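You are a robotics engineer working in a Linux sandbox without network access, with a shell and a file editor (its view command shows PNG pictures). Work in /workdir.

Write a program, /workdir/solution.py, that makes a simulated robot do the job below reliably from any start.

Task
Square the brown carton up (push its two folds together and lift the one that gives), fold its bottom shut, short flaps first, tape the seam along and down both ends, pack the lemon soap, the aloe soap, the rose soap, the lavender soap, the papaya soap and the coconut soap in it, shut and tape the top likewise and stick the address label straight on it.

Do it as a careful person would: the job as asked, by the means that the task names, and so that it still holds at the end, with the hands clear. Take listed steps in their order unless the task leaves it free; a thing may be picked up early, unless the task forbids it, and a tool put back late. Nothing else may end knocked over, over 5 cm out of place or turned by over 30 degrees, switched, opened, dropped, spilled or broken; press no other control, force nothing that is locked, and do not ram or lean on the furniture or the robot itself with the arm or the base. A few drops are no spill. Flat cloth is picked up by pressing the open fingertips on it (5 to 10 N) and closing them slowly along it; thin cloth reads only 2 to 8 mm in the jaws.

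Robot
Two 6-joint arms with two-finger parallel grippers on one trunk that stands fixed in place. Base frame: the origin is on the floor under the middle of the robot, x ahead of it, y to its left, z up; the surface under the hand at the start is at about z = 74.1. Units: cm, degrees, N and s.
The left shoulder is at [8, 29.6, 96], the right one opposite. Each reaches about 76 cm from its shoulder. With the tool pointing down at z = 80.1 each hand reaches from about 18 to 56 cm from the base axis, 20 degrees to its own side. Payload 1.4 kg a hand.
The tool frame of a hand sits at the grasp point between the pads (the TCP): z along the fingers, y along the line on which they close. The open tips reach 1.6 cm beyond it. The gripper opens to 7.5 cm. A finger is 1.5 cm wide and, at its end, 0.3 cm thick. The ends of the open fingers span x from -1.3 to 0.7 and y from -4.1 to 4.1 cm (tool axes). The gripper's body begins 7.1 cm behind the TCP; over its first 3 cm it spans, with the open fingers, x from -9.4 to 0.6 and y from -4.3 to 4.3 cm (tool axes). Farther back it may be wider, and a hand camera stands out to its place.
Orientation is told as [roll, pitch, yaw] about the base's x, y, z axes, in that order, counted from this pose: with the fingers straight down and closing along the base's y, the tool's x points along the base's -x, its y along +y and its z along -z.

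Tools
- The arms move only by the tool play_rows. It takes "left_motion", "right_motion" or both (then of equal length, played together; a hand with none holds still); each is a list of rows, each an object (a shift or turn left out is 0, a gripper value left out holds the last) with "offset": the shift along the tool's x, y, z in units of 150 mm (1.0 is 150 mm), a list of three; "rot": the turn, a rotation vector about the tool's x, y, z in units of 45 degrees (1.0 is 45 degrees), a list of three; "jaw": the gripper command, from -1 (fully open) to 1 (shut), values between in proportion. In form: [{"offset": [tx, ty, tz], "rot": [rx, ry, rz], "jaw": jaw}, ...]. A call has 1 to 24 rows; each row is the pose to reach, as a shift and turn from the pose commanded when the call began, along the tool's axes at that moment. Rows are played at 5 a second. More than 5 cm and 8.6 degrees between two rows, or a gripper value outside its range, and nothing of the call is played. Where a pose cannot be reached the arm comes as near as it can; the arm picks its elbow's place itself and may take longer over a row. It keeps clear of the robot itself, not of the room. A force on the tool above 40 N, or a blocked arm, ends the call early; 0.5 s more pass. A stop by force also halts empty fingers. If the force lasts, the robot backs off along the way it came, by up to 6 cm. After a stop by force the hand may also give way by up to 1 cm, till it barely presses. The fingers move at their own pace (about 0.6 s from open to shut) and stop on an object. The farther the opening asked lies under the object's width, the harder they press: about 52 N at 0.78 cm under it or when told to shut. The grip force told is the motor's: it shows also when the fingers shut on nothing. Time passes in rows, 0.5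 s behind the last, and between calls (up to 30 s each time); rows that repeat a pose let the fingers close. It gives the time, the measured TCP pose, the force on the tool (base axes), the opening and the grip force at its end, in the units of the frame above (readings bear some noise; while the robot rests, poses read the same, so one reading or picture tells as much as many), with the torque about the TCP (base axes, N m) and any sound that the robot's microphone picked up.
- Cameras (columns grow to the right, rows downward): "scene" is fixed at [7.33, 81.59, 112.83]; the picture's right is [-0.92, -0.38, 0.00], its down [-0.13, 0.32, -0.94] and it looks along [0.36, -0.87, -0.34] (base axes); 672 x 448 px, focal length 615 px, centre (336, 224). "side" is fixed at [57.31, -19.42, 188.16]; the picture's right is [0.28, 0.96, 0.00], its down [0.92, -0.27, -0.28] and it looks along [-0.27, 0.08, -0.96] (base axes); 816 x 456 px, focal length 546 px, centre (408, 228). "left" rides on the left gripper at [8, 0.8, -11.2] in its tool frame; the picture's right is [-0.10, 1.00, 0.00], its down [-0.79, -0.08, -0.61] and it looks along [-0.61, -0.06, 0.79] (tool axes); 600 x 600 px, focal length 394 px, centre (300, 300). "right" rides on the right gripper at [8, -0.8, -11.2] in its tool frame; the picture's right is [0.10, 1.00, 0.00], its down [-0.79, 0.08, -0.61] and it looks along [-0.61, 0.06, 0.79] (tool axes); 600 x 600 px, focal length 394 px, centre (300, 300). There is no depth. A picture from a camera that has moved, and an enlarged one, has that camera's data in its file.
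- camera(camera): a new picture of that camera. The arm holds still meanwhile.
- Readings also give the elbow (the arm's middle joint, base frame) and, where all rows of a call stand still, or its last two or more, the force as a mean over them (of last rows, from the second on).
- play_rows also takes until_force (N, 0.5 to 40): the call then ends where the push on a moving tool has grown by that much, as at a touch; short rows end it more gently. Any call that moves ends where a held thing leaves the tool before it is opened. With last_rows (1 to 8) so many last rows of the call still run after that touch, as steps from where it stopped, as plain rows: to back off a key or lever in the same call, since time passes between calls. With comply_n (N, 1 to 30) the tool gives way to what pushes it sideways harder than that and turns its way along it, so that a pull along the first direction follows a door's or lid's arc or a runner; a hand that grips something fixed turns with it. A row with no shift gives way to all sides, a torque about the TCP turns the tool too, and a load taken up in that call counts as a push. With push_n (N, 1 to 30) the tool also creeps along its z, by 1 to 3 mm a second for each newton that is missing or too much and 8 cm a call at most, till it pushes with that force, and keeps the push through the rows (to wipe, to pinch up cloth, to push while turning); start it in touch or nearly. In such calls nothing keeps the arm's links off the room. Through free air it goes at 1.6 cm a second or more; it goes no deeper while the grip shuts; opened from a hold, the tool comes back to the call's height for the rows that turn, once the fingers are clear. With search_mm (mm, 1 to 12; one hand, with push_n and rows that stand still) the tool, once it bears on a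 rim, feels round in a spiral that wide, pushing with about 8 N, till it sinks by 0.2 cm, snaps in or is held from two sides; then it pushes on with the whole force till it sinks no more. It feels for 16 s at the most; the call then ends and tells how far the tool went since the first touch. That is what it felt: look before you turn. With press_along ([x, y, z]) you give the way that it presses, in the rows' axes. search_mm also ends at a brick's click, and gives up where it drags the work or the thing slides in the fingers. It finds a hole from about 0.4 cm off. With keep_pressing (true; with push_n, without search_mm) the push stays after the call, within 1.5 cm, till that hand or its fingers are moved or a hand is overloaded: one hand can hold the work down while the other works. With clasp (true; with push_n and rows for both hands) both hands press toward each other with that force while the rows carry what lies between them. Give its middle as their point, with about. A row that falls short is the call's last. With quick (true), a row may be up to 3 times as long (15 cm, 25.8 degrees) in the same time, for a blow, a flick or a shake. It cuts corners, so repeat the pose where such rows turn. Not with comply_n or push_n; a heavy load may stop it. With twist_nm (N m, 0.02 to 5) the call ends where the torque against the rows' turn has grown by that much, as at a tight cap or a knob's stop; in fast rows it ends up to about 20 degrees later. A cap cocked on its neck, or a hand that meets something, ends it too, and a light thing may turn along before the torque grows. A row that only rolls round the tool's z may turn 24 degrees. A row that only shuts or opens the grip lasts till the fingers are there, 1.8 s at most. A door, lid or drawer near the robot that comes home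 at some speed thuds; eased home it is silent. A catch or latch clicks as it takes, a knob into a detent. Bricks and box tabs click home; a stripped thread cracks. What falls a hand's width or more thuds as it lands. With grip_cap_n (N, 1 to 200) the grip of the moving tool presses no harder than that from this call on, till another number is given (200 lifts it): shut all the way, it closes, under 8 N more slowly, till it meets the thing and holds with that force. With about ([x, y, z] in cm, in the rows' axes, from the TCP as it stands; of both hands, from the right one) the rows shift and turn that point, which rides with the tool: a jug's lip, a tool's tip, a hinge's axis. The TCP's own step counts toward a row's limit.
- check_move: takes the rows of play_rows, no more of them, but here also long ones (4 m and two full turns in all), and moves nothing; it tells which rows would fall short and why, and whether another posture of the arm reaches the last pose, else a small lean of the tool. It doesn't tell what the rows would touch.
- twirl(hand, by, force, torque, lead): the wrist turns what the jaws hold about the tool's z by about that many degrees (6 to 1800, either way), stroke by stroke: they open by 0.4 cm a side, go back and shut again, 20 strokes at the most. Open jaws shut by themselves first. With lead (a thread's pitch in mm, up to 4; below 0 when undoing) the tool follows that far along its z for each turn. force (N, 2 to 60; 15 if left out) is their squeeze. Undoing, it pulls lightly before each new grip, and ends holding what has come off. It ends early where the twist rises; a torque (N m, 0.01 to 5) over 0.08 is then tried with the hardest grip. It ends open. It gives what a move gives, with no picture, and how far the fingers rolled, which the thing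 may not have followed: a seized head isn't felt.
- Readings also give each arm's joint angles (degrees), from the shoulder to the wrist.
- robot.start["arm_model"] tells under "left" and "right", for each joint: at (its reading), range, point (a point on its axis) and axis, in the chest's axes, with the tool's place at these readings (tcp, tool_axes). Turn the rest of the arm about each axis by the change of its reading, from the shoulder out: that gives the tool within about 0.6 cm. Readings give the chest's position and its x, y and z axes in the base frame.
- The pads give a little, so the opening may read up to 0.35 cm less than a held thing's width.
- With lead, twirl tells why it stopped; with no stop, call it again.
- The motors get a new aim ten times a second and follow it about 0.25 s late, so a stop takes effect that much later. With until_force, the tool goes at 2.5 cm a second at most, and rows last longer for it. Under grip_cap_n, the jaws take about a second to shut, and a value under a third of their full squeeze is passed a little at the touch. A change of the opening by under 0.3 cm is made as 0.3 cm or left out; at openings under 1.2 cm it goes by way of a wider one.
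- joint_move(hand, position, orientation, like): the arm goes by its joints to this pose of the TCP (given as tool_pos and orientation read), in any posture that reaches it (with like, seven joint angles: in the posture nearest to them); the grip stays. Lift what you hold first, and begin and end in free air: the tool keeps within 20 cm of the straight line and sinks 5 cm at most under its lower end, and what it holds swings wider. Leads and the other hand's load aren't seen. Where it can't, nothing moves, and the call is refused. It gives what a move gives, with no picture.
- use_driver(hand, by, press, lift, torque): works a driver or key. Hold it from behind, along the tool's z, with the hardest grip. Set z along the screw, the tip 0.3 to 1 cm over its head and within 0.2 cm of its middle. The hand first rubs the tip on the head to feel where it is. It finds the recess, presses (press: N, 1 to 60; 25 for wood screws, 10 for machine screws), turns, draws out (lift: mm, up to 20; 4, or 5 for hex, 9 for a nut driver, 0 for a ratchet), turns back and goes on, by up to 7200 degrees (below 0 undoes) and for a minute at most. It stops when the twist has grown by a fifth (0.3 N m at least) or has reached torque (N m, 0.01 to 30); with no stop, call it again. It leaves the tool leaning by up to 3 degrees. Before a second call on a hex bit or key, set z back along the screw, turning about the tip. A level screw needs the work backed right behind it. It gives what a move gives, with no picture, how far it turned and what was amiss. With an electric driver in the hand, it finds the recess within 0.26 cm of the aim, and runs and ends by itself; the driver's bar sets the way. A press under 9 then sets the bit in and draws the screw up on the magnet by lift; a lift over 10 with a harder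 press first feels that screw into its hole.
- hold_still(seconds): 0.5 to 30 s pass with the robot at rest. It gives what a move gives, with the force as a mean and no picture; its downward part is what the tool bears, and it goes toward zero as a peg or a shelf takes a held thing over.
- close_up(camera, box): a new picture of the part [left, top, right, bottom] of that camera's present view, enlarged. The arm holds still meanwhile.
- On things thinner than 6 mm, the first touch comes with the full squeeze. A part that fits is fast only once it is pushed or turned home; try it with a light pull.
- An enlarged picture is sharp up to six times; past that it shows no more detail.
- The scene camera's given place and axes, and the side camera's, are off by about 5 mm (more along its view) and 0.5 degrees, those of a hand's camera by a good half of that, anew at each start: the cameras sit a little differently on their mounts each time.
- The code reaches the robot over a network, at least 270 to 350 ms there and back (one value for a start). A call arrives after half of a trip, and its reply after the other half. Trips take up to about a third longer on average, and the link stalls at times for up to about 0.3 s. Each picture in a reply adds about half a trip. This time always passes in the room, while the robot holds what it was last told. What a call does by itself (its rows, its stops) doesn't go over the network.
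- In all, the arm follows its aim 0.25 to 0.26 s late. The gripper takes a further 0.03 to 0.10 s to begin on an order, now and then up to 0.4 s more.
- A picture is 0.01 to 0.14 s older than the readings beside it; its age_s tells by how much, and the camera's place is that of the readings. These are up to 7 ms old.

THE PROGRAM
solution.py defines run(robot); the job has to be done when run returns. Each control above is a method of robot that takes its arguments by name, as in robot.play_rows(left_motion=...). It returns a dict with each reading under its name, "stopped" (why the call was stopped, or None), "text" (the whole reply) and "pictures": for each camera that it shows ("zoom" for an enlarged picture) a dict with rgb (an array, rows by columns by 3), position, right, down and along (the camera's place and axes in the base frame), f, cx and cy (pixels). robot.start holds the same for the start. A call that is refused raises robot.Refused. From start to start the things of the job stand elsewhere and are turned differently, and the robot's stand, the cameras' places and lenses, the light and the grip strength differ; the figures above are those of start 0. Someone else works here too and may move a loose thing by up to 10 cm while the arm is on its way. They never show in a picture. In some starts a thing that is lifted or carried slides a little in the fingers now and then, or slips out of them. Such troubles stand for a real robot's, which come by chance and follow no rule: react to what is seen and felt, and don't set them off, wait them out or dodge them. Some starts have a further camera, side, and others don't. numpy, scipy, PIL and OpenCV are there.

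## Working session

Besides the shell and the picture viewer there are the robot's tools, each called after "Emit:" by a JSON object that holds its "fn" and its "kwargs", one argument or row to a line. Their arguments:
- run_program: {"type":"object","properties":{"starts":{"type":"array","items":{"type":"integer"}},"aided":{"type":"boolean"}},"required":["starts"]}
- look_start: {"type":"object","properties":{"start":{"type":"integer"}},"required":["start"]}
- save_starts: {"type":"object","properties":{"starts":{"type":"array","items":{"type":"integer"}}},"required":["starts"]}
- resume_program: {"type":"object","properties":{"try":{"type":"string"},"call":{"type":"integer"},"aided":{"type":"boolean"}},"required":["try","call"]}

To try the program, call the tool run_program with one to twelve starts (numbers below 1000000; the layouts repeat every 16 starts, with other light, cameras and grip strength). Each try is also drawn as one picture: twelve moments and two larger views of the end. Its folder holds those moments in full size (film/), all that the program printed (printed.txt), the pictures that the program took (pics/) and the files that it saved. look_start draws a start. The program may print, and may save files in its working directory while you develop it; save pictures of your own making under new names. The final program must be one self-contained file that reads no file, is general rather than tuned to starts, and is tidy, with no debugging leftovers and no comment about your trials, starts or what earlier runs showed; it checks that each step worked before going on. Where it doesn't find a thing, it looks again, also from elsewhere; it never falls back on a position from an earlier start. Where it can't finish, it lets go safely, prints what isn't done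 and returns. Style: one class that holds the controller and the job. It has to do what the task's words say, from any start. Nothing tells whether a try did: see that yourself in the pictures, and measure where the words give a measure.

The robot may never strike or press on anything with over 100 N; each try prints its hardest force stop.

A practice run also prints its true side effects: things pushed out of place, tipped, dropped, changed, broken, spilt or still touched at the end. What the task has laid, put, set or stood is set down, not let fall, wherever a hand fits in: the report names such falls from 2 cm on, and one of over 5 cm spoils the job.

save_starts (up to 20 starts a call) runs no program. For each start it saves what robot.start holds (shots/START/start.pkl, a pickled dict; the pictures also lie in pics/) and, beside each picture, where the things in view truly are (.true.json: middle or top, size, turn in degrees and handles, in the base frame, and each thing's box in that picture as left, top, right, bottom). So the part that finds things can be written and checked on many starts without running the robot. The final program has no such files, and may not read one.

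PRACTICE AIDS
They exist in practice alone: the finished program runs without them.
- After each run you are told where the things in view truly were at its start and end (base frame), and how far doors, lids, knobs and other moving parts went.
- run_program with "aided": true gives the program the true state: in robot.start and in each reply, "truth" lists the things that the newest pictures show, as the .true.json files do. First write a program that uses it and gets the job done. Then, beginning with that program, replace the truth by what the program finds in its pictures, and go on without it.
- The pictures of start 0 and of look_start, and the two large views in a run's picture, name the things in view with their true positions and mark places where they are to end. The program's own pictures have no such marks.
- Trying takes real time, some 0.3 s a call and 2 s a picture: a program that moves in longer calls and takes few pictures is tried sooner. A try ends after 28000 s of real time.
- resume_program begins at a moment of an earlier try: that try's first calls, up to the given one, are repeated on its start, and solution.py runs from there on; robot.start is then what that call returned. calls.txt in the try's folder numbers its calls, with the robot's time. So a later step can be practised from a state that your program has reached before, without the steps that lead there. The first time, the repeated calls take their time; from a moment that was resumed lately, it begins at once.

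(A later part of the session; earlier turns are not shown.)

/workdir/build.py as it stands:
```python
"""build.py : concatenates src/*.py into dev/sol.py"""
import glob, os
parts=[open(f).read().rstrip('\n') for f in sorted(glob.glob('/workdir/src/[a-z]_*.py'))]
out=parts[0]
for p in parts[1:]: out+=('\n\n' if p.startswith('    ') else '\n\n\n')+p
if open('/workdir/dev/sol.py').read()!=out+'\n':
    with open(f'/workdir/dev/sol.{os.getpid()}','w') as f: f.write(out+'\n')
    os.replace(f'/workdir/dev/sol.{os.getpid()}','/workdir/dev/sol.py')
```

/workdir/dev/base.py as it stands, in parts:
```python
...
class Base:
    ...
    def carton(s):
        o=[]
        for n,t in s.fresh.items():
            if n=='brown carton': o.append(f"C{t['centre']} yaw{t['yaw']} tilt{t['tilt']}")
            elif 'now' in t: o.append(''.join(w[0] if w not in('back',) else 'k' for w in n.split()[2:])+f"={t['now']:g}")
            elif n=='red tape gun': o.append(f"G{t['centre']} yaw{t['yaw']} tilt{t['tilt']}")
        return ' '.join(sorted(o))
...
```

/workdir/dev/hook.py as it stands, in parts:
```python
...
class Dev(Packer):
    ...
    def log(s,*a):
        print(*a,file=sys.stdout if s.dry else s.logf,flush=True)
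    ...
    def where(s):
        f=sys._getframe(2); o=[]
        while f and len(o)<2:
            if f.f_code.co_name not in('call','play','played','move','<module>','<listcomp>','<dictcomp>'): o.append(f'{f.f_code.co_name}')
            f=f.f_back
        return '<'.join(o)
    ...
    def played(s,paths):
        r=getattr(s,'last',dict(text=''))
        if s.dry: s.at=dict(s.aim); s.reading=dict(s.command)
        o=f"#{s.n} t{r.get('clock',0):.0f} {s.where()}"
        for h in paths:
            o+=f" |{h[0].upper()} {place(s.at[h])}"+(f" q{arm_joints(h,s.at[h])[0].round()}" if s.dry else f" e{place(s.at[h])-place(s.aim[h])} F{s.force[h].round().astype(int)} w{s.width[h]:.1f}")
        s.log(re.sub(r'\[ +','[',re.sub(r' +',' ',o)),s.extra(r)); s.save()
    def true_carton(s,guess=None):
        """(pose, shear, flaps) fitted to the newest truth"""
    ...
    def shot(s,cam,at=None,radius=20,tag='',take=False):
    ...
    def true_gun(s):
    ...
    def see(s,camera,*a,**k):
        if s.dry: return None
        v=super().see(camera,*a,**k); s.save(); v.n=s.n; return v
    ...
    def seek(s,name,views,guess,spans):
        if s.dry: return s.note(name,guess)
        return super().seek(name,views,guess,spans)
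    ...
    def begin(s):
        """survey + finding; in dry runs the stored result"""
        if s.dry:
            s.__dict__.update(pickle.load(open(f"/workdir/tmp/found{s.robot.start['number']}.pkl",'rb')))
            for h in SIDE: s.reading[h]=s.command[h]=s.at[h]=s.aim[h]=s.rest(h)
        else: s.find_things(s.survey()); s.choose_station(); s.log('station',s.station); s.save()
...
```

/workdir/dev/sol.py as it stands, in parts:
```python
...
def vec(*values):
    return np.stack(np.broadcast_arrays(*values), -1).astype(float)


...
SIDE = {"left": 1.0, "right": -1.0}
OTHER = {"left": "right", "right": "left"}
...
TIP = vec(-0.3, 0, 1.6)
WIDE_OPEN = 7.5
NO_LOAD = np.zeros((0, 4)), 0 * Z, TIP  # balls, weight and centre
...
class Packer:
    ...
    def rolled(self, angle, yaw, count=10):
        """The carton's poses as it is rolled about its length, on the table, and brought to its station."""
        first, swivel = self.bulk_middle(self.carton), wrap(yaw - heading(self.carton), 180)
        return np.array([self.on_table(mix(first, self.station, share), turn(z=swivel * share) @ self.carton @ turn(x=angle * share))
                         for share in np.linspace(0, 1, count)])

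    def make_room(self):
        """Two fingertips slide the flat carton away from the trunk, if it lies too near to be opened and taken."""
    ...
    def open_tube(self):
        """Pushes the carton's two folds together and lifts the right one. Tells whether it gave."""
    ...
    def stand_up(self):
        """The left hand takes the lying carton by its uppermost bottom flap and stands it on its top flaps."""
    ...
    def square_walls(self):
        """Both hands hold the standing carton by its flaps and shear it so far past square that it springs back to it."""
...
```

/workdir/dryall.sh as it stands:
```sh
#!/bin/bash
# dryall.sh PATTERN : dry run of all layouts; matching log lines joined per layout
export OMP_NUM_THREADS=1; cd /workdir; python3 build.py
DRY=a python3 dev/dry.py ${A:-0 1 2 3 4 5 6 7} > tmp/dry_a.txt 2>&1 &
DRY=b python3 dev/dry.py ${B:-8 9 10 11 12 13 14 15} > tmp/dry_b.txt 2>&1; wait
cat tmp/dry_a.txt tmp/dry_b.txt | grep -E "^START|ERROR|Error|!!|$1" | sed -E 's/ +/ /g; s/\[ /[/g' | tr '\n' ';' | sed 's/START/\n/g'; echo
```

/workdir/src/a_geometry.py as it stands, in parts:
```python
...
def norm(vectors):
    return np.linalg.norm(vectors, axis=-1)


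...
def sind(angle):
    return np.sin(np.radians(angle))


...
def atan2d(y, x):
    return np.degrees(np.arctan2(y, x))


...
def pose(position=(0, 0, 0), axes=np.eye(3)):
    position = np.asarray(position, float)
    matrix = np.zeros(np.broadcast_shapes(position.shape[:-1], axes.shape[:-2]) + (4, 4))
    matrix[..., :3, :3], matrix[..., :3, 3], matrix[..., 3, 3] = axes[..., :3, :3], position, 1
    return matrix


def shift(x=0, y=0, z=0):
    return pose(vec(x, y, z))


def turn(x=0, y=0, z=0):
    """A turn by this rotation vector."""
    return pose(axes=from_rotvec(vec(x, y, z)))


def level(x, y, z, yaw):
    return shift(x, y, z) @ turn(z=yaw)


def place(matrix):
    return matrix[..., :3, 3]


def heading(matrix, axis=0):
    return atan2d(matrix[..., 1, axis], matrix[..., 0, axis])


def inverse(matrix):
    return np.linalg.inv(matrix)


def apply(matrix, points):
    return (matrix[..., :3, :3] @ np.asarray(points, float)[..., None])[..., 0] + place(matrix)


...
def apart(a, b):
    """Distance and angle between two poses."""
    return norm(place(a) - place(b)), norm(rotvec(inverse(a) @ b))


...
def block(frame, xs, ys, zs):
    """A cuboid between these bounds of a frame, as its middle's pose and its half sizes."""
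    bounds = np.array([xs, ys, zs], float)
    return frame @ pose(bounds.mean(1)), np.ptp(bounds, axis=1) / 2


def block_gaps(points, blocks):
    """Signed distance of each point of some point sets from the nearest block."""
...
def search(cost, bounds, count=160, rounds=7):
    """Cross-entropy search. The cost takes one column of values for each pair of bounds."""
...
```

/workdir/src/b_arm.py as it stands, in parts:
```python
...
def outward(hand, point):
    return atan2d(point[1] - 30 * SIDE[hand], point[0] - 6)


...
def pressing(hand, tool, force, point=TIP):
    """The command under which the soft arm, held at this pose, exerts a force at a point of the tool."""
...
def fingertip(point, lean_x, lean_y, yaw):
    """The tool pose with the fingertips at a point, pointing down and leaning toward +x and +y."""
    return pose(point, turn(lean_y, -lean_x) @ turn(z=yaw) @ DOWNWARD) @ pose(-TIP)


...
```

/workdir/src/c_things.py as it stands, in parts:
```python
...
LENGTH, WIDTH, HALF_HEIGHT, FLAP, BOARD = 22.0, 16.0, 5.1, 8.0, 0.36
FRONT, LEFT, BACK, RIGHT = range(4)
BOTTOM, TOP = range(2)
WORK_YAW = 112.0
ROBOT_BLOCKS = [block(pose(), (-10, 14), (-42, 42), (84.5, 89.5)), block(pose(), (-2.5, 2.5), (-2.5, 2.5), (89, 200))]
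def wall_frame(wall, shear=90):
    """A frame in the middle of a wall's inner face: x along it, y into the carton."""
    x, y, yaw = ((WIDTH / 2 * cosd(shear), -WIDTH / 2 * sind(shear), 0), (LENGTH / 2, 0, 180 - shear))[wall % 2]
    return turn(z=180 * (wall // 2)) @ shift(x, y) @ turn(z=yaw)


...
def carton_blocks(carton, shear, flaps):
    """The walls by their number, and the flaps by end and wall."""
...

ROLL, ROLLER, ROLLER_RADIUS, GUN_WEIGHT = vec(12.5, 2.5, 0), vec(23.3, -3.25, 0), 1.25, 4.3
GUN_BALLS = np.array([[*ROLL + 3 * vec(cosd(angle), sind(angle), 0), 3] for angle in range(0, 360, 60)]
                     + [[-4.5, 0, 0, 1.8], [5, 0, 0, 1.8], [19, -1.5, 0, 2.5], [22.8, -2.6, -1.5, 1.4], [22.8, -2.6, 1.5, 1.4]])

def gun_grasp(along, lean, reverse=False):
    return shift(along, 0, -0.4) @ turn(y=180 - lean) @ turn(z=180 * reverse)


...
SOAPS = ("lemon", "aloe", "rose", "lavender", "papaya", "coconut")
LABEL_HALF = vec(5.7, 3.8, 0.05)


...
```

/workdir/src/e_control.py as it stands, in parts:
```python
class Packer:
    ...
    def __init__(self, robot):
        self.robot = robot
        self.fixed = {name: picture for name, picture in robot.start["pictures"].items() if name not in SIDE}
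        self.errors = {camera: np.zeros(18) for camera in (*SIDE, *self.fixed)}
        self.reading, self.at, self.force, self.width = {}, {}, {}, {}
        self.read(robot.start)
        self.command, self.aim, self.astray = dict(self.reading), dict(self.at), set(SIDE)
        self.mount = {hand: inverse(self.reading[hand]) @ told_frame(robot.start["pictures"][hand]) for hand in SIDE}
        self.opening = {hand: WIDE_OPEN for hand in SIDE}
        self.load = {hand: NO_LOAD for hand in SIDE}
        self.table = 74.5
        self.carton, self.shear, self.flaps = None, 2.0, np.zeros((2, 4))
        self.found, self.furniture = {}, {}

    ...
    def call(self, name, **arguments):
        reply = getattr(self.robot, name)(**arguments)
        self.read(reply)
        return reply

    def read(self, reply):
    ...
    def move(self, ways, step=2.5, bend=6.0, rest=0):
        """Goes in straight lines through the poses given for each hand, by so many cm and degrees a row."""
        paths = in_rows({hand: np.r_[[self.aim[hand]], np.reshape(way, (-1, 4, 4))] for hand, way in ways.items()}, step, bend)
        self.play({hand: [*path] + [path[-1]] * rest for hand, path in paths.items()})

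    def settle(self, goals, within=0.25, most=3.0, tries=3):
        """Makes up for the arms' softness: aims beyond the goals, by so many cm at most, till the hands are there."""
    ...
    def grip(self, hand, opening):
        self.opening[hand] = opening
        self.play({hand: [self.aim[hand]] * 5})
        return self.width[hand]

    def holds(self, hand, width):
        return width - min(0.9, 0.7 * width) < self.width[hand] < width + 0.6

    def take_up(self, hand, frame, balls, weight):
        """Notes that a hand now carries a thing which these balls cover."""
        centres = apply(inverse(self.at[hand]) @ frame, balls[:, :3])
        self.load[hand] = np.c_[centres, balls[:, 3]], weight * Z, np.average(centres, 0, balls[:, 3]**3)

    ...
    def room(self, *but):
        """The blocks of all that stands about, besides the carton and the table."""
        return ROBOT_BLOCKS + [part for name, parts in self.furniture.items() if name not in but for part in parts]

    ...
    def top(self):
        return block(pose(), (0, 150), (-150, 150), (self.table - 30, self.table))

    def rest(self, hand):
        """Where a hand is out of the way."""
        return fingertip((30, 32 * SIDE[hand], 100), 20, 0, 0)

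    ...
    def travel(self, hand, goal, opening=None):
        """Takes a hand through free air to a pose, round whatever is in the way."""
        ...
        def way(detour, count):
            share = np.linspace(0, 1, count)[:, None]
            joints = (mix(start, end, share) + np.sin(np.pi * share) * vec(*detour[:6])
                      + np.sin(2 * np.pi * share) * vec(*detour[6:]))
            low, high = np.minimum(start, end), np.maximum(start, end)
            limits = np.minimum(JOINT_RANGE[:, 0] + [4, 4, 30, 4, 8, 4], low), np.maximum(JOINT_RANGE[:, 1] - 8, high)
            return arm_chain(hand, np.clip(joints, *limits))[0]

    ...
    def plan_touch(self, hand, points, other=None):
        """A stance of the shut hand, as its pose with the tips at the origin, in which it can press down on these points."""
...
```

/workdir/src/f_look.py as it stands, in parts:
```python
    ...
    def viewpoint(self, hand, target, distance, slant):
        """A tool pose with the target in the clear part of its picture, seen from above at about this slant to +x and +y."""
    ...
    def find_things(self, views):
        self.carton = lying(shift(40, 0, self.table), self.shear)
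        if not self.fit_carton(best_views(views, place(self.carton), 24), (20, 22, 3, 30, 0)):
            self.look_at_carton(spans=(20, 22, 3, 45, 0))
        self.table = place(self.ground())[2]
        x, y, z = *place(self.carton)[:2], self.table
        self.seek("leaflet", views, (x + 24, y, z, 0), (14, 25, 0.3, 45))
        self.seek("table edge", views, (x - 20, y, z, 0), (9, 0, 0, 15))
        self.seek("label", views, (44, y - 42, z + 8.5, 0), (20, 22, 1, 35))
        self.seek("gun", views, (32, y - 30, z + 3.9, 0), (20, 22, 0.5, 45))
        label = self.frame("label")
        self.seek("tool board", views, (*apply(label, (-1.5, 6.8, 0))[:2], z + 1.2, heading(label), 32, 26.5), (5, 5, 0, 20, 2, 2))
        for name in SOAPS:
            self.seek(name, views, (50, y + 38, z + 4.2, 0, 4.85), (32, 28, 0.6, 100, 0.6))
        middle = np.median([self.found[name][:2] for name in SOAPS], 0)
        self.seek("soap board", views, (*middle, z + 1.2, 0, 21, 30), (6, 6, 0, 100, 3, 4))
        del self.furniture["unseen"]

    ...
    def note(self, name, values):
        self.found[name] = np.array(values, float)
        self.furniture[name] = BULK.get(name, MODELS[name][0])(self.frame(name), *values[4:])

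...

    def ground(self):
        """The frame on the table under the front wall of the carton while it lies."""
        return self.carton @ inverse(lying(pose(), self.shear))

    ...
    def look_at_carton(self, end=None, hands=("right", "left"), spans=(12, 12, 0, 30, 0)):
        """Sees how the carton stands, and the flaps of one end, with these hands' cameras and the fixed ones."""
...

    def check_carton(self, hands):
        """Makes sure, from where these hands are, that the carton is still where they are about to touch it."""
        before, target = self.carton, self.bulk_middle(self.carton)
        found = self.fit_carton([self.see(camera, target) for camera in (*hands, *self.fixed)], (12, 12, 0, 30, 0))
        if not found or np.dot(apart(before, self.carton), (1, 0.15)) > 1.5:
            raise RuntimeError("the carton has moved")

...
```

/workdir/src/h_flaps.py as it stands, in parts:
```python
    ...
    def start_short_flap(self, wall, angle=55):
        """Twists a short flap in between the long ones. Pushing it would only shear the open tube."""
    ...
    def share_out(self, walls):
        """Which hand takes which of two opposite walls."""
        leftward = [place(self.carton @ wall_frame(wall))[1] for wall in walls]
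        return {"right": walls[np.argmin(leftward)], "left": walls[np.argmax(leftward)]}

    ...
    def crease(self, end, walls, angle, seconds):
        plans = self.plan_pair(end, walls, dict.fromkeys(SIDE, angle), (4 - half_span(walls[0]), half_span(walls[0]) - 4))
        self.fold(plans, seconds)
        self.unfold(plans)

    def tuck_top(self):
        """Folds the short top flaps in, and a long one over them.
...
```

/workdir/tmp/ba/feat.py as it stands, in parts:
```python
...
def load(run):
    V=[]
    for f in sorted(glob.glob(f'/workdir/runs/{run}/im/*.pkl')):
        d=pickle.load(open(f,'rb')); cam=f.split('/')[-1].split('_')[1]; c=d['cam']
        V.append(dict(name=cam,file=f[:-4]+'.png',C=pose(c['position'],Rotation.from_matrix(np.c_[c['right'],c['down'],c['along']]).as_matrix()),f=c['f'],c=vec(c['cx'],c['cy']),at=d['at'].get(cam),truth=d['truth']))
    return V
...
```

```bash
cd /workdir && cat runs/043_start9/log.txt runs/044_start9/log.txt | cut -c1-200 | sed -E 's/ +/ /g'; ls runs/044_start9 runs/044_start9/im; python3 -c "
import pickle,glob
f=sorted(glob.glob('/workdir/runs/044_start9/im/*side*.pkl'))[-1]
t=pickle.load(open(f,'rb'))['truth']; print(list(t))"
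```

```text
139 [-13.6 -7. 110. 0. 0. ] roller [-13.8 -1.3 -5.4] slope 111 axis [ 0.3 -5.7] F [-1.3 -0.7 -3.8] 
141 [-12.6 -5.5 110. 3. 1. ] roller [-12.6 -0.3 -4.7] slope 110 axis [ 0.2 -2. ] F [-2.8 0.3 -5.7] 
143 [-12.6 -4. 110. 6. 1. ] roller [-12.6 -0.1 -3.4] slope 110 axis [ 0.9 -1.1] F [-5.2 -0.5 -4.1] heard: rip, rip
145 [-12.6 -2. 100. 5. 1. ] roller [-12.6 -0.3 -0.5] slope 101 axis [-3. -3.] F [-6.1 -1.5 -4.7] heard: rip
147 [-12.6 -0.5 92. 4. 1. ] roller [-6.7 0.2 1.4] slope 101 axis [-3.6 -1.6] F [-1.2 -0.8 -3.1] heard: rip
149 [-12.2 0.9 90. 2. 0. ] roller [-8.8 0.1 1.4] slope 96 axis [ 2.1 -0.6] F [-0. 0.6 -4.5] 
151 [-11.4 1.2 88. 1. -3. ] roller [-9.1 0.8 1.5] slope 93 axis [-2.7 -0.3] F [-0.2 0.3 -2.2] 
153 [-9.9 1.2 80. 1. -6. ] roller [-8.3 1. 1.3] slope 83 axis [-2.4 0.1] F [-0.8 0.2 3.1] heard: rip
155 [-7.4 1.2 72. 1. -6. ] roller [-6.5 1. 1.4] slope 74 axis [-2.5 1. ] F [-1.3 -1. 1. ] heard: rip
157 [-5.4 1.2 65. 1. -6. ] roller [-4.4 0.7 1.3] slope 66 axis [-1. -0.] F [ 0.3 -0.6 2.2] heard: rip
#158 t360 run<run |L [29.4 -3.3 96.7] e[0. 0. 0.] F[0 0 0] w7.5 left hand out of reach, approached as far as the arm can: row 7 (row 7: the arm would meet the other arm; short by 0.8 cm and 0.0 degree
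#159 shot scene : C[34.5 -8.8 87. ] u133 z[ 0.4 -0. -57.3] sh90 bot[90 94 89 90] top[? ? ? ?] G[36.5, -11.6, 108.7] y-46.0 t90
#160 t366 travel<run |L [35. 1. 99.] e[0.2 -0.2 1. ] F[0 0 0] w0.0 
#161 t369 run<run |L [34.8 1.5 94.2] e[0. -2.1 5.1] F[-1 1 12] w0.0 
163 [ 0. 1.2 55. 1. -6. ] roller [0.8 0.3 1.3] slope 56 axis [-0.8 -1. ] F [-0.8 -0.6 -1.1] heard: rip C[34.5 -8.7 87. ] u133 z[ 0.3 0.1 -57.3] sh90 bot[90 94 89 90] top[0 -0 0 -0]
165 [ 9.5 1.2 40. 1. -6. ] roller [10.8 -0.6 1.1] slope 42 axis [-2.2 -2. ] F [-2.6 0.9 -1.3] heard: rip, rip, rip C[34.6 -8.7 87. ] u133 z[ 0.2 -0. -57.3] sh90 bot[90 94 89 90] top[0 -0 0 -0
167 [12.6 0. 38. -2. -1. ] roller [12.4 -1. 0.4] slope 44 axis [-2.4 -2.9] F [-0.9 -0.1 -3. ] right hand out of reach, approached as far as the arm can: row 2 (row 2: the arm would meet the robo
169 [12.6 -1. 38. -6. -1. ] roller [12.4 -1. 0.4] slope 44 axis [-2.4 -2.9] F [ 0.3 0.8 -2. ] right hand out of reach, approached as far as the arm can: row 2 (row 2: the arm would meet the robo
171 [12.6 -5. 38. -6. -1. ] roller [12.4 -1. 0.4] slope 44 axis [-2.4 -2.9] F [-0.2 -0.1 -2.8] right hand out of reach, approached as far as the arm can: row 1 (row 1: the arm would meet the robo
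173 [12.6 -5. 48. -6. -1. ] roller [12.9 -0.5 -3.2] slope 48 axis [ 0.2 -2. ] F [ 6.2 -0.5 -3.3] heard: rip C[34.9 -8.4 87. ] u133 z[ 0.3 0.1 -57.3] sh90 bot[90 94 89 90] top[0 -0 0 -0]
175 [12.6 -5. 58. -6. -1. ] roller [13.2 -0.7 -3.3] slope 58 axis [ 0.6 -1.9] F [ 8.3 0.2 -2.9] heard: snap C[35. -8.4 87. ] u133 z[ 0.2 -0. -57.3] sh90 bot[90 94 89 90] top[0 -0 0 -0]
177 [13.6 -5. 70. -6. -1. ] roller [13.8 -0.7 -3.3] slope 70 axis [ 0.3 -1.9] F [ 8.1 -0.6 -2.8] C[35. -8.4 87. ] u133 z[ 0.2 -0. -57.3] sh90 bot[90 94 89 90] top[0 -0 0 -0]
179 [17.6 -3. 70. 0. 0. ] roller [16.7 0. -2.2] slope 69 axis [-0.6 0.1] F [-1.2 0.2 -4.5] C[34.9 -8.4 87. ] u133 z[ 0.2 0.1 -57.3] sh90 bot[90 94 89 90] top[0 -0 0 -0]
181 [17.6 6. 70. 0. 0. ] roller [17.7 -0.4 7.1] slope 71 axis [ 2. -1.9] F [-0.3 -0.1 -4.1] C[34.9 -8.4 87. ] u133 z[ 0.2 0.1 -57.3] sh90 bot[90 94 89 90] top[0 -0 0 -0]
runs/044_start9:
calls.txt
exp_copy.py
film
film.png
im
log.txt
pics
printed.txt
solution.py
st

runs/044_start9/im:
159_scene_.pkl
159_scene_.png
163_scene_.pkl
163_scene_.png
165_scene_.pkl
165_scene_.png
167_left_.pkl
167_left_.png
169_left_.pkl
169_left_.png
171_left_.pkl
171_left_.png
173_left_.pkl
173_left_.png
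175_left_.pkl
175_left_.png
177_left_.pkl
177_left_.png
179_left_.pkl
179_left_.png
181_side_.pkl
181_side_.png
['brown carton', 'lemon soap', 'brown carton inside', 'aloe soap', 'rose soap', 'lavender soap', 'papaya soap', 'coconut soap', 'address label', 'brown carton left bottom flap', 'brown carton back bottom flap', 'red tape gun', 'brown carton back wall', 'brown carton left wall', 'brown carton front bottom flap', 'brown carton right bottom flap']
```

```bash
cd /workdir && cat > src/i_tape.py <<'E'
    # Taping

    def plan_gun(self):
        """How to lay the gun on its board so that the hand can take it facing the butt, as taping needs."""
        home, board = self.frame("gun"), self.furniture["tool board"]
        around = [*self.room("gun", "tool board"), block(level(*self.station, WORK_YAW), (-16, 12), (-13, 13), (0, 18))]
        self.opening["right"] = 5

        def laid(x, y, yaw):
            return home @ level(x, y, 0, yaw)

        def cost(x, y, yaw, lean):
            gun, lifts = laid(x, y, yaw), shift(z=vec(0, 8))
            risk = sum(self.risk("right", lifts @ tools, ROBOT_BLOCKS + self.furniture["label"], other=self.rest("left"), clear=1.5)
                       for tools in (home @ gun_grasp(lean), gun @ gun_grasp(lean), gun @ TAPING_GRASP))
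            points = np.concatenate([apply(laid(x * share, y * share, yaw * share), GUN_BALLS[:, :3]) for share in (0.5, 1)], -2)
            crowding = np.maximum(1.5 + np.tile(GUN_BALLS[:, 3], 2) - block_gaps(points, around), 0).max(-1)
            feet = apply(gun, [ROLL + (0, 2, -3.3), ROLL + (2, 0, -3.3), (0, 0, -3.3)])
            overhang = np.maximum(block_gaps(feet, board), 0).max(-1)
            return risk + 2 * crowding**2 + 4 * overhang**2 + ((vec(x, y, yaw, lean - 15)[:, 0] / vec(12, 15, 120, 25))**2).sum(-1)

        values, risk = search(cost, [(-8, 10), (-14, 4), (20, 110), (0, 30)])
        self.log('gun', values, round(risk, 1))
        self.gun_home, self.gun_ready, self.carrying_grasp = home, laid(*values[:3]), gun_grasp(values[3])

    def take_gun(self, grasp):
        self.travel("right", shift(z=8) @ self.frame("gun") @ grasp, 5.5)
        self.check_thing("gun", "right")
        tool = self.frame("gun") @ grasp
        self.move({"right": tool}, step=1.5)
        self.settle({"right": tool})
        self.grip("right", 0)
        if not self.holds("right", HANDLE_WIDTH):
            raise RuntimeError("the fingers missed the tape gun")
        self.grasp = grasp
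        self.take_up("right", self.at["right"] @ inverse(grasp), GUN_BALLS, GUN_WEIGHT)
        del self.furniture["gun"]
        self.move({"right": shift(z=2.5) @ tool}, step=1.0)

    def lay_gun(self, gun):
        tool = gun @ self.grasp
        self.move({"right": shift(z=2.5) @ tool}, bend=5)
        self.settle({"right": shift(z=2.5) @ tool}, tries=1)
        self.move({"right": shift(z=-2.7) @ self.aim["right"]}, step=0.7)
        self.load["right"] = NO_LOAD
        self.move({"right": tool}, rest=1)
        self.grip("right", 5.5)
        self.move({"right": shift(z=8) @ tool})
        self.note("gun", (*place(gun), heading(gun)))
        self.check_thing("gun", "right", 4)

    def shift_gun(self, goal):
        self.take_gun(self.carrying_grasp)
        self.lay_gun(goal)

    def seam(self):
        """A frame in the middle of the shut upper flaps' outside: x along the seam to the left, z up."""
        frame = self.carton @ turn(y=180 * (self.carton[2, 2] < 0)) @ shift(z=HALF_HEIGHT + BOARD)
        return frame @ turn(z=180 * (frame[1, 0] < 0))

    def rolling(self, track):
        """The tool's poses for a track of the roller."""
        along, up, slope = np.array(track, float).T[:3]
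        return self.seam() @ shift(along, 0, up) @ turn(y=180 - slope) @ turn(x=-90) @ pose(-ROLLER) @ self.grasp

    def roll(self, track, holder, weight):
        """Runs the roller along a track while the left hand holds the carton down. Gives what was heard."""
        self.heard = ""
        forward, upward = np.array(track, float).T[3:]
        ahead = forward[:, None] * self.seam()[:3, 0]
        self.move({"right": pressing("right", self.rolling(track), ahead + upward[:, None] * Z, apply(inverse(self.grasp), ROLLER)),
                   "left": pressing("left", holder, -0.6 * ahead - weight * Z)}, step=0.7, bend=4)
        self.gun_log(track)
        return self.heard

    def tape(self, end):
        """Presses the long flaps shut and tapes up the right end, along the seam and down the left end."""
        self.take_gun(TAPING_GRASP)
        self.move({"right": shift(z=12) @ self.aim["right"]}, step=1.5)

        def holder():
            return self.seam() @ fingertip((4, 0, 0.5), -45, 0, 180)

        self.travel("left", shift(z=8) @ holder(), WIDE_OPEN)
        self.check_carton(["left"])
        self.settle({"left": shift(z=8) @ holder()})
        self.move({"left": [shift(z=3) @ holder(), pressing("left", holder(), -15 * Z)]}, step=1.2)
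        self.flaps[end] = 90
        self.check_carton(["left"], 3)
        start = self.rolling(ONSET)[0]
        self.travel("right", shift(z=10) @ start)
        self.move({"right": start}, step=1.5)
        self.settle({"right": start})
        self.gun_log(ONSET[:1])
        if "rip" not in self.roll(ONSET, holder(), 17):
            raise RuntimeError("the tape doesn't catch")
        self.roll(OVER_THE_EDGE, holder(), 17)
        self.move({"left": [holder(), shift(z=4) @ holder() @ shift(z=-3)]})
        spot = apply(self.seam(), (7, -6, 0))
        holder = pose(spot) @ self.plan_touch("left", spot, self.rolling([OVER_THE_EDGE[-1], *ALONG_THE_SEAM[::2], CUT[-1]]))
        self.travel("left", shift(z=4) @ holder)
        self.move({"left": [holder, pressing("left", holder, -13 * Z)]}, step=1)
        if "snap" not in self.roll(ALONG_THE_SEAM, holder, 13) + self.roll(CUT, holder, 13):
            raise RuntimeError("the tape isn't cut")
        self.roll(LIFT_OFF, holder, 13)
        self.move({"left": [holder, shift(z=3) @ holder @ shift(z=-3)]})
        self.travel("right", shift(z=12) @ self.gun_ready @ self.grasp)
        self.lay_gun(self.gun_ready)
E
python3 - <<'E'
p='/workdir/src/c_things.py'; s=open(p).read()
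s=s.replace("ROLL, ROLLER, ROLLER_RADIUS, GUN_WEIGHT = vec(12.5, 2.5, 0), vec(23.3, -3.25, 0), 1.25, 4.3","ROLL, ROLLER, ROLLER_RADIUS, HANDLE_WIDTH, GUN_WEIGHT = vec(12.5, 2.5, 0), vec(23.3, -3.25, 0), 1.25, 2.2, 4.3")
s=s.replace('''def gun_grasp(along, lean, reverse=False):
    return shift(along, 0, -0.4) @ turn(y=180 - lean) @ turn(z=180 * reverse)
''','''def gun_grasp(lean):
    return shift(2.2, 0, -0.3) @ turn(y=180 - lean)


TAPING_GRASP = gun_grasp(6) @ turn(z=180)

# The roller's track: its place along the seam and above it, the handle's slope, and its force along and up.

END = LENGTH / 2 + BOARD + ROLLER_RADIUS
ONSET = [(-END - 2, -7, 110, 0, 0), (-END, -7, 110, 2, 0), (-END, -7, 110, 7, 0), (-END, -4, 110, 7, 1)]
OVER_THE_EDGE = [(-END, -2, 100, 5, 0.5), (-END, -0.8, 92, 3, 0.5), (-END + 0.4, 0.9, 90, 1.5, 0), (-END + 1.25, 1.25, 88, 0.5, -3),
                 (-END + 2.7, 1.25, 80, 0.5, -6), (-END + 5.2, 1.25, 72, 0.5, -6), (-END + 8, 1.25, 65, 0.5, -6)]
ALONG_THE_SEAM = [(0, 1.25, 55, 0.5, -6), (5, 1.25, 47, 0.5, -6), (END - 2.5, 1.25, 42, 0.5, -6), (END - 0.4, 0.9, 40, 0, -1),
                  (END, 0, 40, -2, -1), (END, -1, 40, -6, -1.5), (END, -6.5, 40, -6, -1.5)]
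CUT = [(END, -6.5, 58, -6, -1), (END + 1, -6.5, 70, -6, -1)]
LIFT_OFF = [(END + 5, -4, 70, 0, 0), (END + 4, 7, 70, 0, 0)]
''')
open(p,'w').write(s)
p='/workdir/src/e_control.py'; s=open(p).read()
s=s.replace('''        self.read(reply)
        return reply''','''        self.read(reply)
        self.heard += " ".join(re.findall("heard:.*", reply["text"]))
        return reply''').replace('''        self.table = 74.5
''','''        self.heard, self.table = "", 74.5
''')
open(p,'w').write(s)
p='/workdir/src/f_look.py'; s=open(p).read()
s=s.replace("def check_carton(self, hands):","def check_carton(self, hands, limit=1.5):").replace("(1, 0.15)) > 1.5:","(1, 0.15)) > limit:")
s=s.replace('''    def ground(self):''','''    def check_thing(self, name, hand, limit=1.5):
        """Makes sure, from where a hand is, that a thing still lies where it was, and notes more exactly where."""
        before, sizes = self.frame(name), [0.15] * (len(self.found[name]) - 4)
        views = [self.see(camera, place(before), 16) for camera in (hand, *self.fixed)]
        self.seek(name, views, self.found[name], (12, 12, 0.3, 45, *sizes))
        if np.dot(apart(before, self.frame(name)), (1, 0.1)) > limit:
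            raise RuntimeError(f"the {name} has moved")

    def ground(self):''')
open(p,'w').write(s)
p='/workdir/dev/hook.py'; s=open(p).read()
s+='''    def gun_log(s,track):
        if s.dry: s.heard='rip snap'; return
        if not s.truth: return
        S=s.seam(); log=s.log; s.log=lambda *a:0; s.shot('scene',apply(S,(track[-1][0],0,0)),12,'tape'); del s.log
        st=s.true_carton(); old=s.carton; s.carton=st[0]; T=s.seam(); s.carton=old
        g=inverse(T)@s.true_gun()@shift(.45,.15)
        s.log(f'#{s.n} GUN',vec(*track[-1]),'roller',apply(g,ROLLER),'believed',apply(inverse(S)@s.at['right']@inverse(s.grasp),ROLLER),'slope',round(atan2d(-g[2,0],-g[0,0])),'axis',g[[0,2],2]*57,'carton moved',place(T)+s.gauge-place(S),round(heading(T)-heading(S)))
'''
open(p,'w').write(s)
E
cat > src/j_turn.py <<'E'
    # Turning the taped carton over

    def plan_clasp(self, hand, wall, cartons):
        """A hand's pose on an end wall, in the carton's frame, for carrying it through these poses."""
        self.opening[hand] = 0
        panels = list(carton_blocks(cartons, 90, self.flaps).values())

        def grasp(phase, lean, flip):
            return (wall_frame(wall) @ shift(0, -BOARD - 0.2, 1) @ turn(y=phase) @ turn(x=lean - 90)
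                    @ turn(z=180 * (flip > 0)) @ pose(-TIP))

        def cost(*values):
            return (self.risk(hand, cartons @ grasp(*values), self.room() + [self.top()], panels, self.rest(OTHER[hand]))
                    + np.abs(values[1][:, 0] - 45) / 30)

        values, risk = search(cost, [(-180, 180), (15, 65), (-1, 1)])
        self.log('clasp', hand, values, round(risk, 1))
        return grasp(*values)

    def roll_over(self, angle, yaw, force=7):
        """Both hands clasp the carton by its ends, roll it about its length and set it down at its station."""
        cartons = self.rolled(angle, yaw)
        cartons = np.array([cartons[0], *(shift(z=2.5) @ cartons), cartons[-1]])
        walls = self.share_out((LEFT, RIGHT))
        grasps = {hand: self.plan_clasp(hand, wall, cartons) for hand, wall in walls.items()}
        inward = {hand: (cartons @ wall_frame(wall))[:, :3, 1] for hand, wall in walls.items()}

        def beside(index, gap):
            return {hand: pose(-gap * inward[hand][index]) @ cartons[index] @ grasps[hand] for hand in SIDE}

        for hand, tool in beside(0, 3).items():
            self.travel(hand, tool)
        self.check_carton(SIDE)
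        self.move(beside(0, 1.2))
        self.settle(beside(0, 1.2))
        aims = {hand: pressing(hand, cartons @ grasps[hand], force * inward[hand]) for hand in SIDE}
        self.move({hand: way[0] for hand, way in aims.items()}, step=0.7)
        self.move({hand: way[1:-1] for hand, way in aims.items()}, step=1.5, bend=4)
        self.shot('scene', tag='over')
        self.move({hand: shift(z=-0.7) @ way[-1] for hand, way in aims.items()}, step=0.7)
        self.move(beside(-1, 3), step=1)
        self.carton = cartons[-1]
E
cat > src/k_soaps.py <<'E'
    # Soaps

    def slot(self, name):
        """Where a soap belongs: two rows from the carton's right end, and one on top, all clear of the left top flap."""
        floor = self.carton @ turn(z=180 * (self.carton[1, 0] < 0)) @ shift(z=BOARD - HALF_HEIGHT)
        row, column = divmod(SOAPS.index(name), 2)
        first, half = (self.furniture[soap][0][1] for soap in (SOAPS[column], name))
        along = (half[0] + 0.7, 2 * first[0] + half[0] + 1.2, 2 * first[0] + 1)[row] - LENGTH / 2
        return floor @ shift(along, (half[1] + 0.8) * (2 * column - 1), half[2] + 2 * first[2] * (row == 2))

    def plan_carry(self, name, goal):
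        """The tool's poses for taking a soap and for putting it down at a goal, and their risk."""
        soap, half = self.furniture[name][0]
        self.opening["left"] = 2 * half[1] + 1
        under = block(soap, (-20, 20), (-20, 20), (-9, -half[2]))
        blocks = self.room("soap board", *SOAPS) + self.panels((BOTTOM, FRONT), (BOTTOM, LEFT), (BOTTOM, BACK), (BOTTOM, RIGHT))

        def ends(along, lean, side, flip, pitch, roll, turned):
            grasp = turn(z=180 * (flip > 0)) @ fingertip(vec(along, 0, 1 - half[2] + np.abs(lean) / 60), lean, 0, 0)
            tilted = goal @ shift(z=half[0] * np.abs(sind(pitch)) + half[1] * np.abs(sind(roll))) @ turn(roll, pitch)
            return soap @ turn(x=side) @ grasp, tilted @ turn(z=180 * (turned > 0)) @ grasp

        def cost(*values):
            take, put = (shift(z=vec(0, 7)) @ tools for tools in ends(*values))
            return (self.risk("left", take, blocks, [under, *self.room(name)], clear=1.5) + self.risk("left", put, blocks, clear=1.2)
                    + ((vec(*values)[:, 0] / vec(4, 25, 10, 99, 9, 9, 99))**2).sum(-1))

        values, risk = search(cost, [(-size, size) for size in (half[0] - 1.5, 42, 15, 1, 15, 12, 1)], 300)
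        self.log('carry', name, values, round(risk, 1))
        return *ends(*values), risk

    def spare_spot(self, name):
        """A free place on the table, in easy reach, for a soap."""
        soap, half = self.furniture[name][0]
        blocks, edge = self.room(name) + self.panels(), self.frame("table edge")

        def cost(x, y):
            point = vec(x, y, self.table + 1)
            tight = np.maximum(7 - np.minimum(block_gaps(point, blocks), apply(inverse(edge), point)[..., 0]), 0)
            return (tight**2 + ((np.hypot(x - 6, y - 30) - 42) / 4)**2 + norm(point - place(soap)) / 20)[:, 0]

        spot = search(cost, [(20, 60), (5, 55)])[0]
        return level(*spot, self.table + half[2], heading(soap) + outward("left", spot) - outward("left", place(soap)))

    def pack(self, name):
        """Puts a soap into the carton, or nearer first, if it can't be taken as the carton needs."""
        goal = self.slot(name)
        take, put, risk = self.plan_carry(name, goal)
        if risk > 25:
            goal = self.spare_spot(name)
            take, put, risk = self.plan_carry(name, goal)
        before, width = self.frame(name), self.found[name][4]
        self.travel("left", shift(z=7) @ take, min(width + 2.2, WIDE_OPEN))
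        self.settle({"left": shift(z=7) @ take}, tries=1)
        self.check_thing(name, "left")
        moved = self.frame(name) @ inverse(before)
        self.move({"left": moved @ shift(z=-7) @ self.aim["left"]}, step=1.5)
        self.settle({"left": moved @ take}, tries=1)
        self.grip("left", 0)
        if not self.holds("left", width):
            raise RuntimeError(f"the fingers missed the {name} soap")
        self.take_up("left", self.furniture.pop(name)[0][0], SOAP_BALLS, SOAP_WEIGHT)
        self.move({"left": shift(z=7) @ moved @ take})
        self.travel("left", shift(z=20) @ put)
        self.move({"left": shift(z=8) @ put})
        self.settle({"left": shift(z=8) @ put})
        self.shot('left', tag='above')
        self.move({"left": shift(z=-8) @ self.aim["left"]}, step=1.2)
        self.settle({"left": put}, tries=1)
        self.grip("left", self.width["left"] + 0.9)
        self.load["left"] = NO_LOAD
        self.move({"left": shift(z=vec(8, 20)) @ put})
        self.note(name, (*apply(goal, 0.31 * width * Z), heading(goal), width))
        self.shot('left', tag='packed')
E
cat > src/l_label.py <<'E'
    # The label

    def take_label(self):
        """Pinches the end that sticks out of the feeder and draws the label off."""
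        self.opening["right"] = 3

        def grasp(pitch):
            return self.frame("label") @ label_grip(0, 0, pitch)

        def cost(pitch):
            return pitch[:, 0] / 20 + self.risk("right", grasp(pitch) @ shift(z=vec(0, -4)),
                                                self.room("label") + self.panels() + [self.top()], other=self.rest("left"))

        (pitch,), risk = search(cost, [(20, 50)], 40, 3)
        self.log('label', round(pitch), round(risk, 1))
        self.travel("right", self.viewpoint("right", place(self.frame("label")), 24, (-20, 0)))
        self.check_thing("label", "right")
        self.travel("right", grasp(pitch) @ shift(z=-4))
        self.settle({"right": grasp(pitch) @ shift(z=-4)})
        self.move({"right": self.aim["right"] @ shift(z=4)}, step=1)
        self.settle({"right": grasp(pitch)})
        self.grip("right", 0)
        self.move({"right": [self.frame("label") @ label_grip(-3, 1, pitch), self.frame("label") @ label_grip(-7, 5, pitch + 5)]}, step=0.6)
        self.move({"right": shift(z=8) @ self.aim["right"]}, step=1)
        self.take_up("right", self.at["right"], HANGING_LABEL, 0)
        self.shot('scene', place(self.at["right"]), 12, 'label')

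    def lay_label(self):
        """Lets the label's free end down on the near top flap; the left hand presses it on, and the right lets go."""
        goal = self.seam() @ shift(y=3.6)
        self.travel("right", goal @ label_grip(2.2, 10, 30))
        self.settle({"right": goal @ label_grip(2.2, 10, 30)})
        slack = self.aim["right"] @ inverse(self.at["right"])
        stance = self.plan_touch("left", apply(goal, vec([4, 0], 0, 0)), goal @ label_grip(0, 0.8, 30))

        def dab(*spots):
            for spot in spots:
                tool = pose(apply(goal, (*spot, 0))) @ stance
                self.move({"left": [shift(z=2) @ self.at["left"], shift(z=2) @ tool, pressing("left", tool, -6 * Z)]}, step=1)

        self.travel("left", pose(apply(goal, (10, 0, 6))) @ stance)
        self.check_carton(["left"])
        self.move({"right": slack @ goal @ label_grip(vec(1.7, 0.6, 0), vec(5, 3, 0.8), 30)}, step=0.8)
        dab((4, 0), (0, 0))
        self.grip("right", 1.3)
        self.load["right"] = NO_LOAD
        self.move({"right": slack @ goal @ label_grip(-4, 1.5, 30)}, step=0.5)
        self.move({"right": goal @ label_grip(-10, 7, 40)}, step=1.5)
        dab((-4, 2), (-4, -2), (4, -2), (4, 2))
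        self.move({"left": shift(z=6) @ self.at["left"]})
        self.shot('scene', place(goal), 12, 'label')
E
python3 - <<'E'
p='/workdir/src/c_things.py'; s=open(p).read()
s=s.replace('''LABEL_HALF = vec(5.7, 3.8, 0.05)
''','''SOAP_BALLS, SOAP_WEIGHT = np.array([[-1.8, 0, 0, 2.8], [1.8, 0, 0, 2.8]]), 1.0
LABEL_HALF = vec(5.7, 3.8, 0.05)
HANGING_LABEL = np.array([[0, 0, 5, 4], [0, 0, 9, 4.5]])


def label_grip(along, up, pitch):
    """The tool's pose, in the label's frame, as it holds the label's near end, and moved on from there."""
    return shift(along + 1.5 - LABEL_HALF[0], 0, up) @ turn(y=90 + pitch) @ turn(z=90) @ pose(-TIP)
''')
open(p,'w').write(s)
E
cat > dev/exp.py <<'E'
from hook import *
def run(robot):
    s=Dev(robot); s.begin(); s.plan_gun()
    s.make_room(); s.open_tube(); s.look_at_carton(spans=(12,12,0,30,40)); s.stand_up(); s.square_walls()
    s.look_at_carton(BOTTOM,spans=(12,12,0,30,30))
    for w in (RIGHT,LEFT): s.start_short_flap(w)
    s.look_at_carton(BOTTOM,spans=(12,12,0,30,30))
    s.crease(BOTTOM,(LEFT,RIGHT),158,15); s.look_at_carton(BOTTOM,spans=(12,12,0,30,10))
    s.crease(BOTTOM,(FRONT,BACK),90,8); s.look_at_carton(BOTTOM,spans=(12,12,0,30,10))
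    s.shift_gun(s.gun_ready); s.tape(BOTTOM); s.look_at_carton()
    s.roll_over(90,100); s.look_at_carton(); s.roll_over(90,WORK_YAW); s.look_at_carton(TOP)
    for n in SOAPS: s.pack(n)
    s.look_at_carton(TOP); s.tuck_top(); s.look_at_carton(TOP); s.crease(TOP,(FRONT,BACK),90,5); s.look_at_carton(TOP)
    s.tape(TOP); s.shift_gun(s.gun_home); s.look_at_carton(); s.take_label(); s.lay_label()
E
sed -i 's/        if s.dry: s.at=dict(s.aim); s.reading=dict(s.command)/        if s.dry: s.at=dict(s.aim); s.reading=dict(s.command); s.width=dict(s.opening)/' dev/hook.py
./dryall.sh "^touch|^pinch|^fold|took|^gun|^clasp|^carry|^label" | sed -E 's/(pinch|fold|touch|clasp) (l|r)[a-z]+( [0-9])? \[[^]]*\]/\1 \2\3/g; s/carry ([a-z]{3})[a-z]* \[[^]]*\]/\1/g' | cut -c1-900
```

```text
NameError: name 'NO_BALLS' is not defined;NameError: name 'NO_BALLS' is not defined;
```

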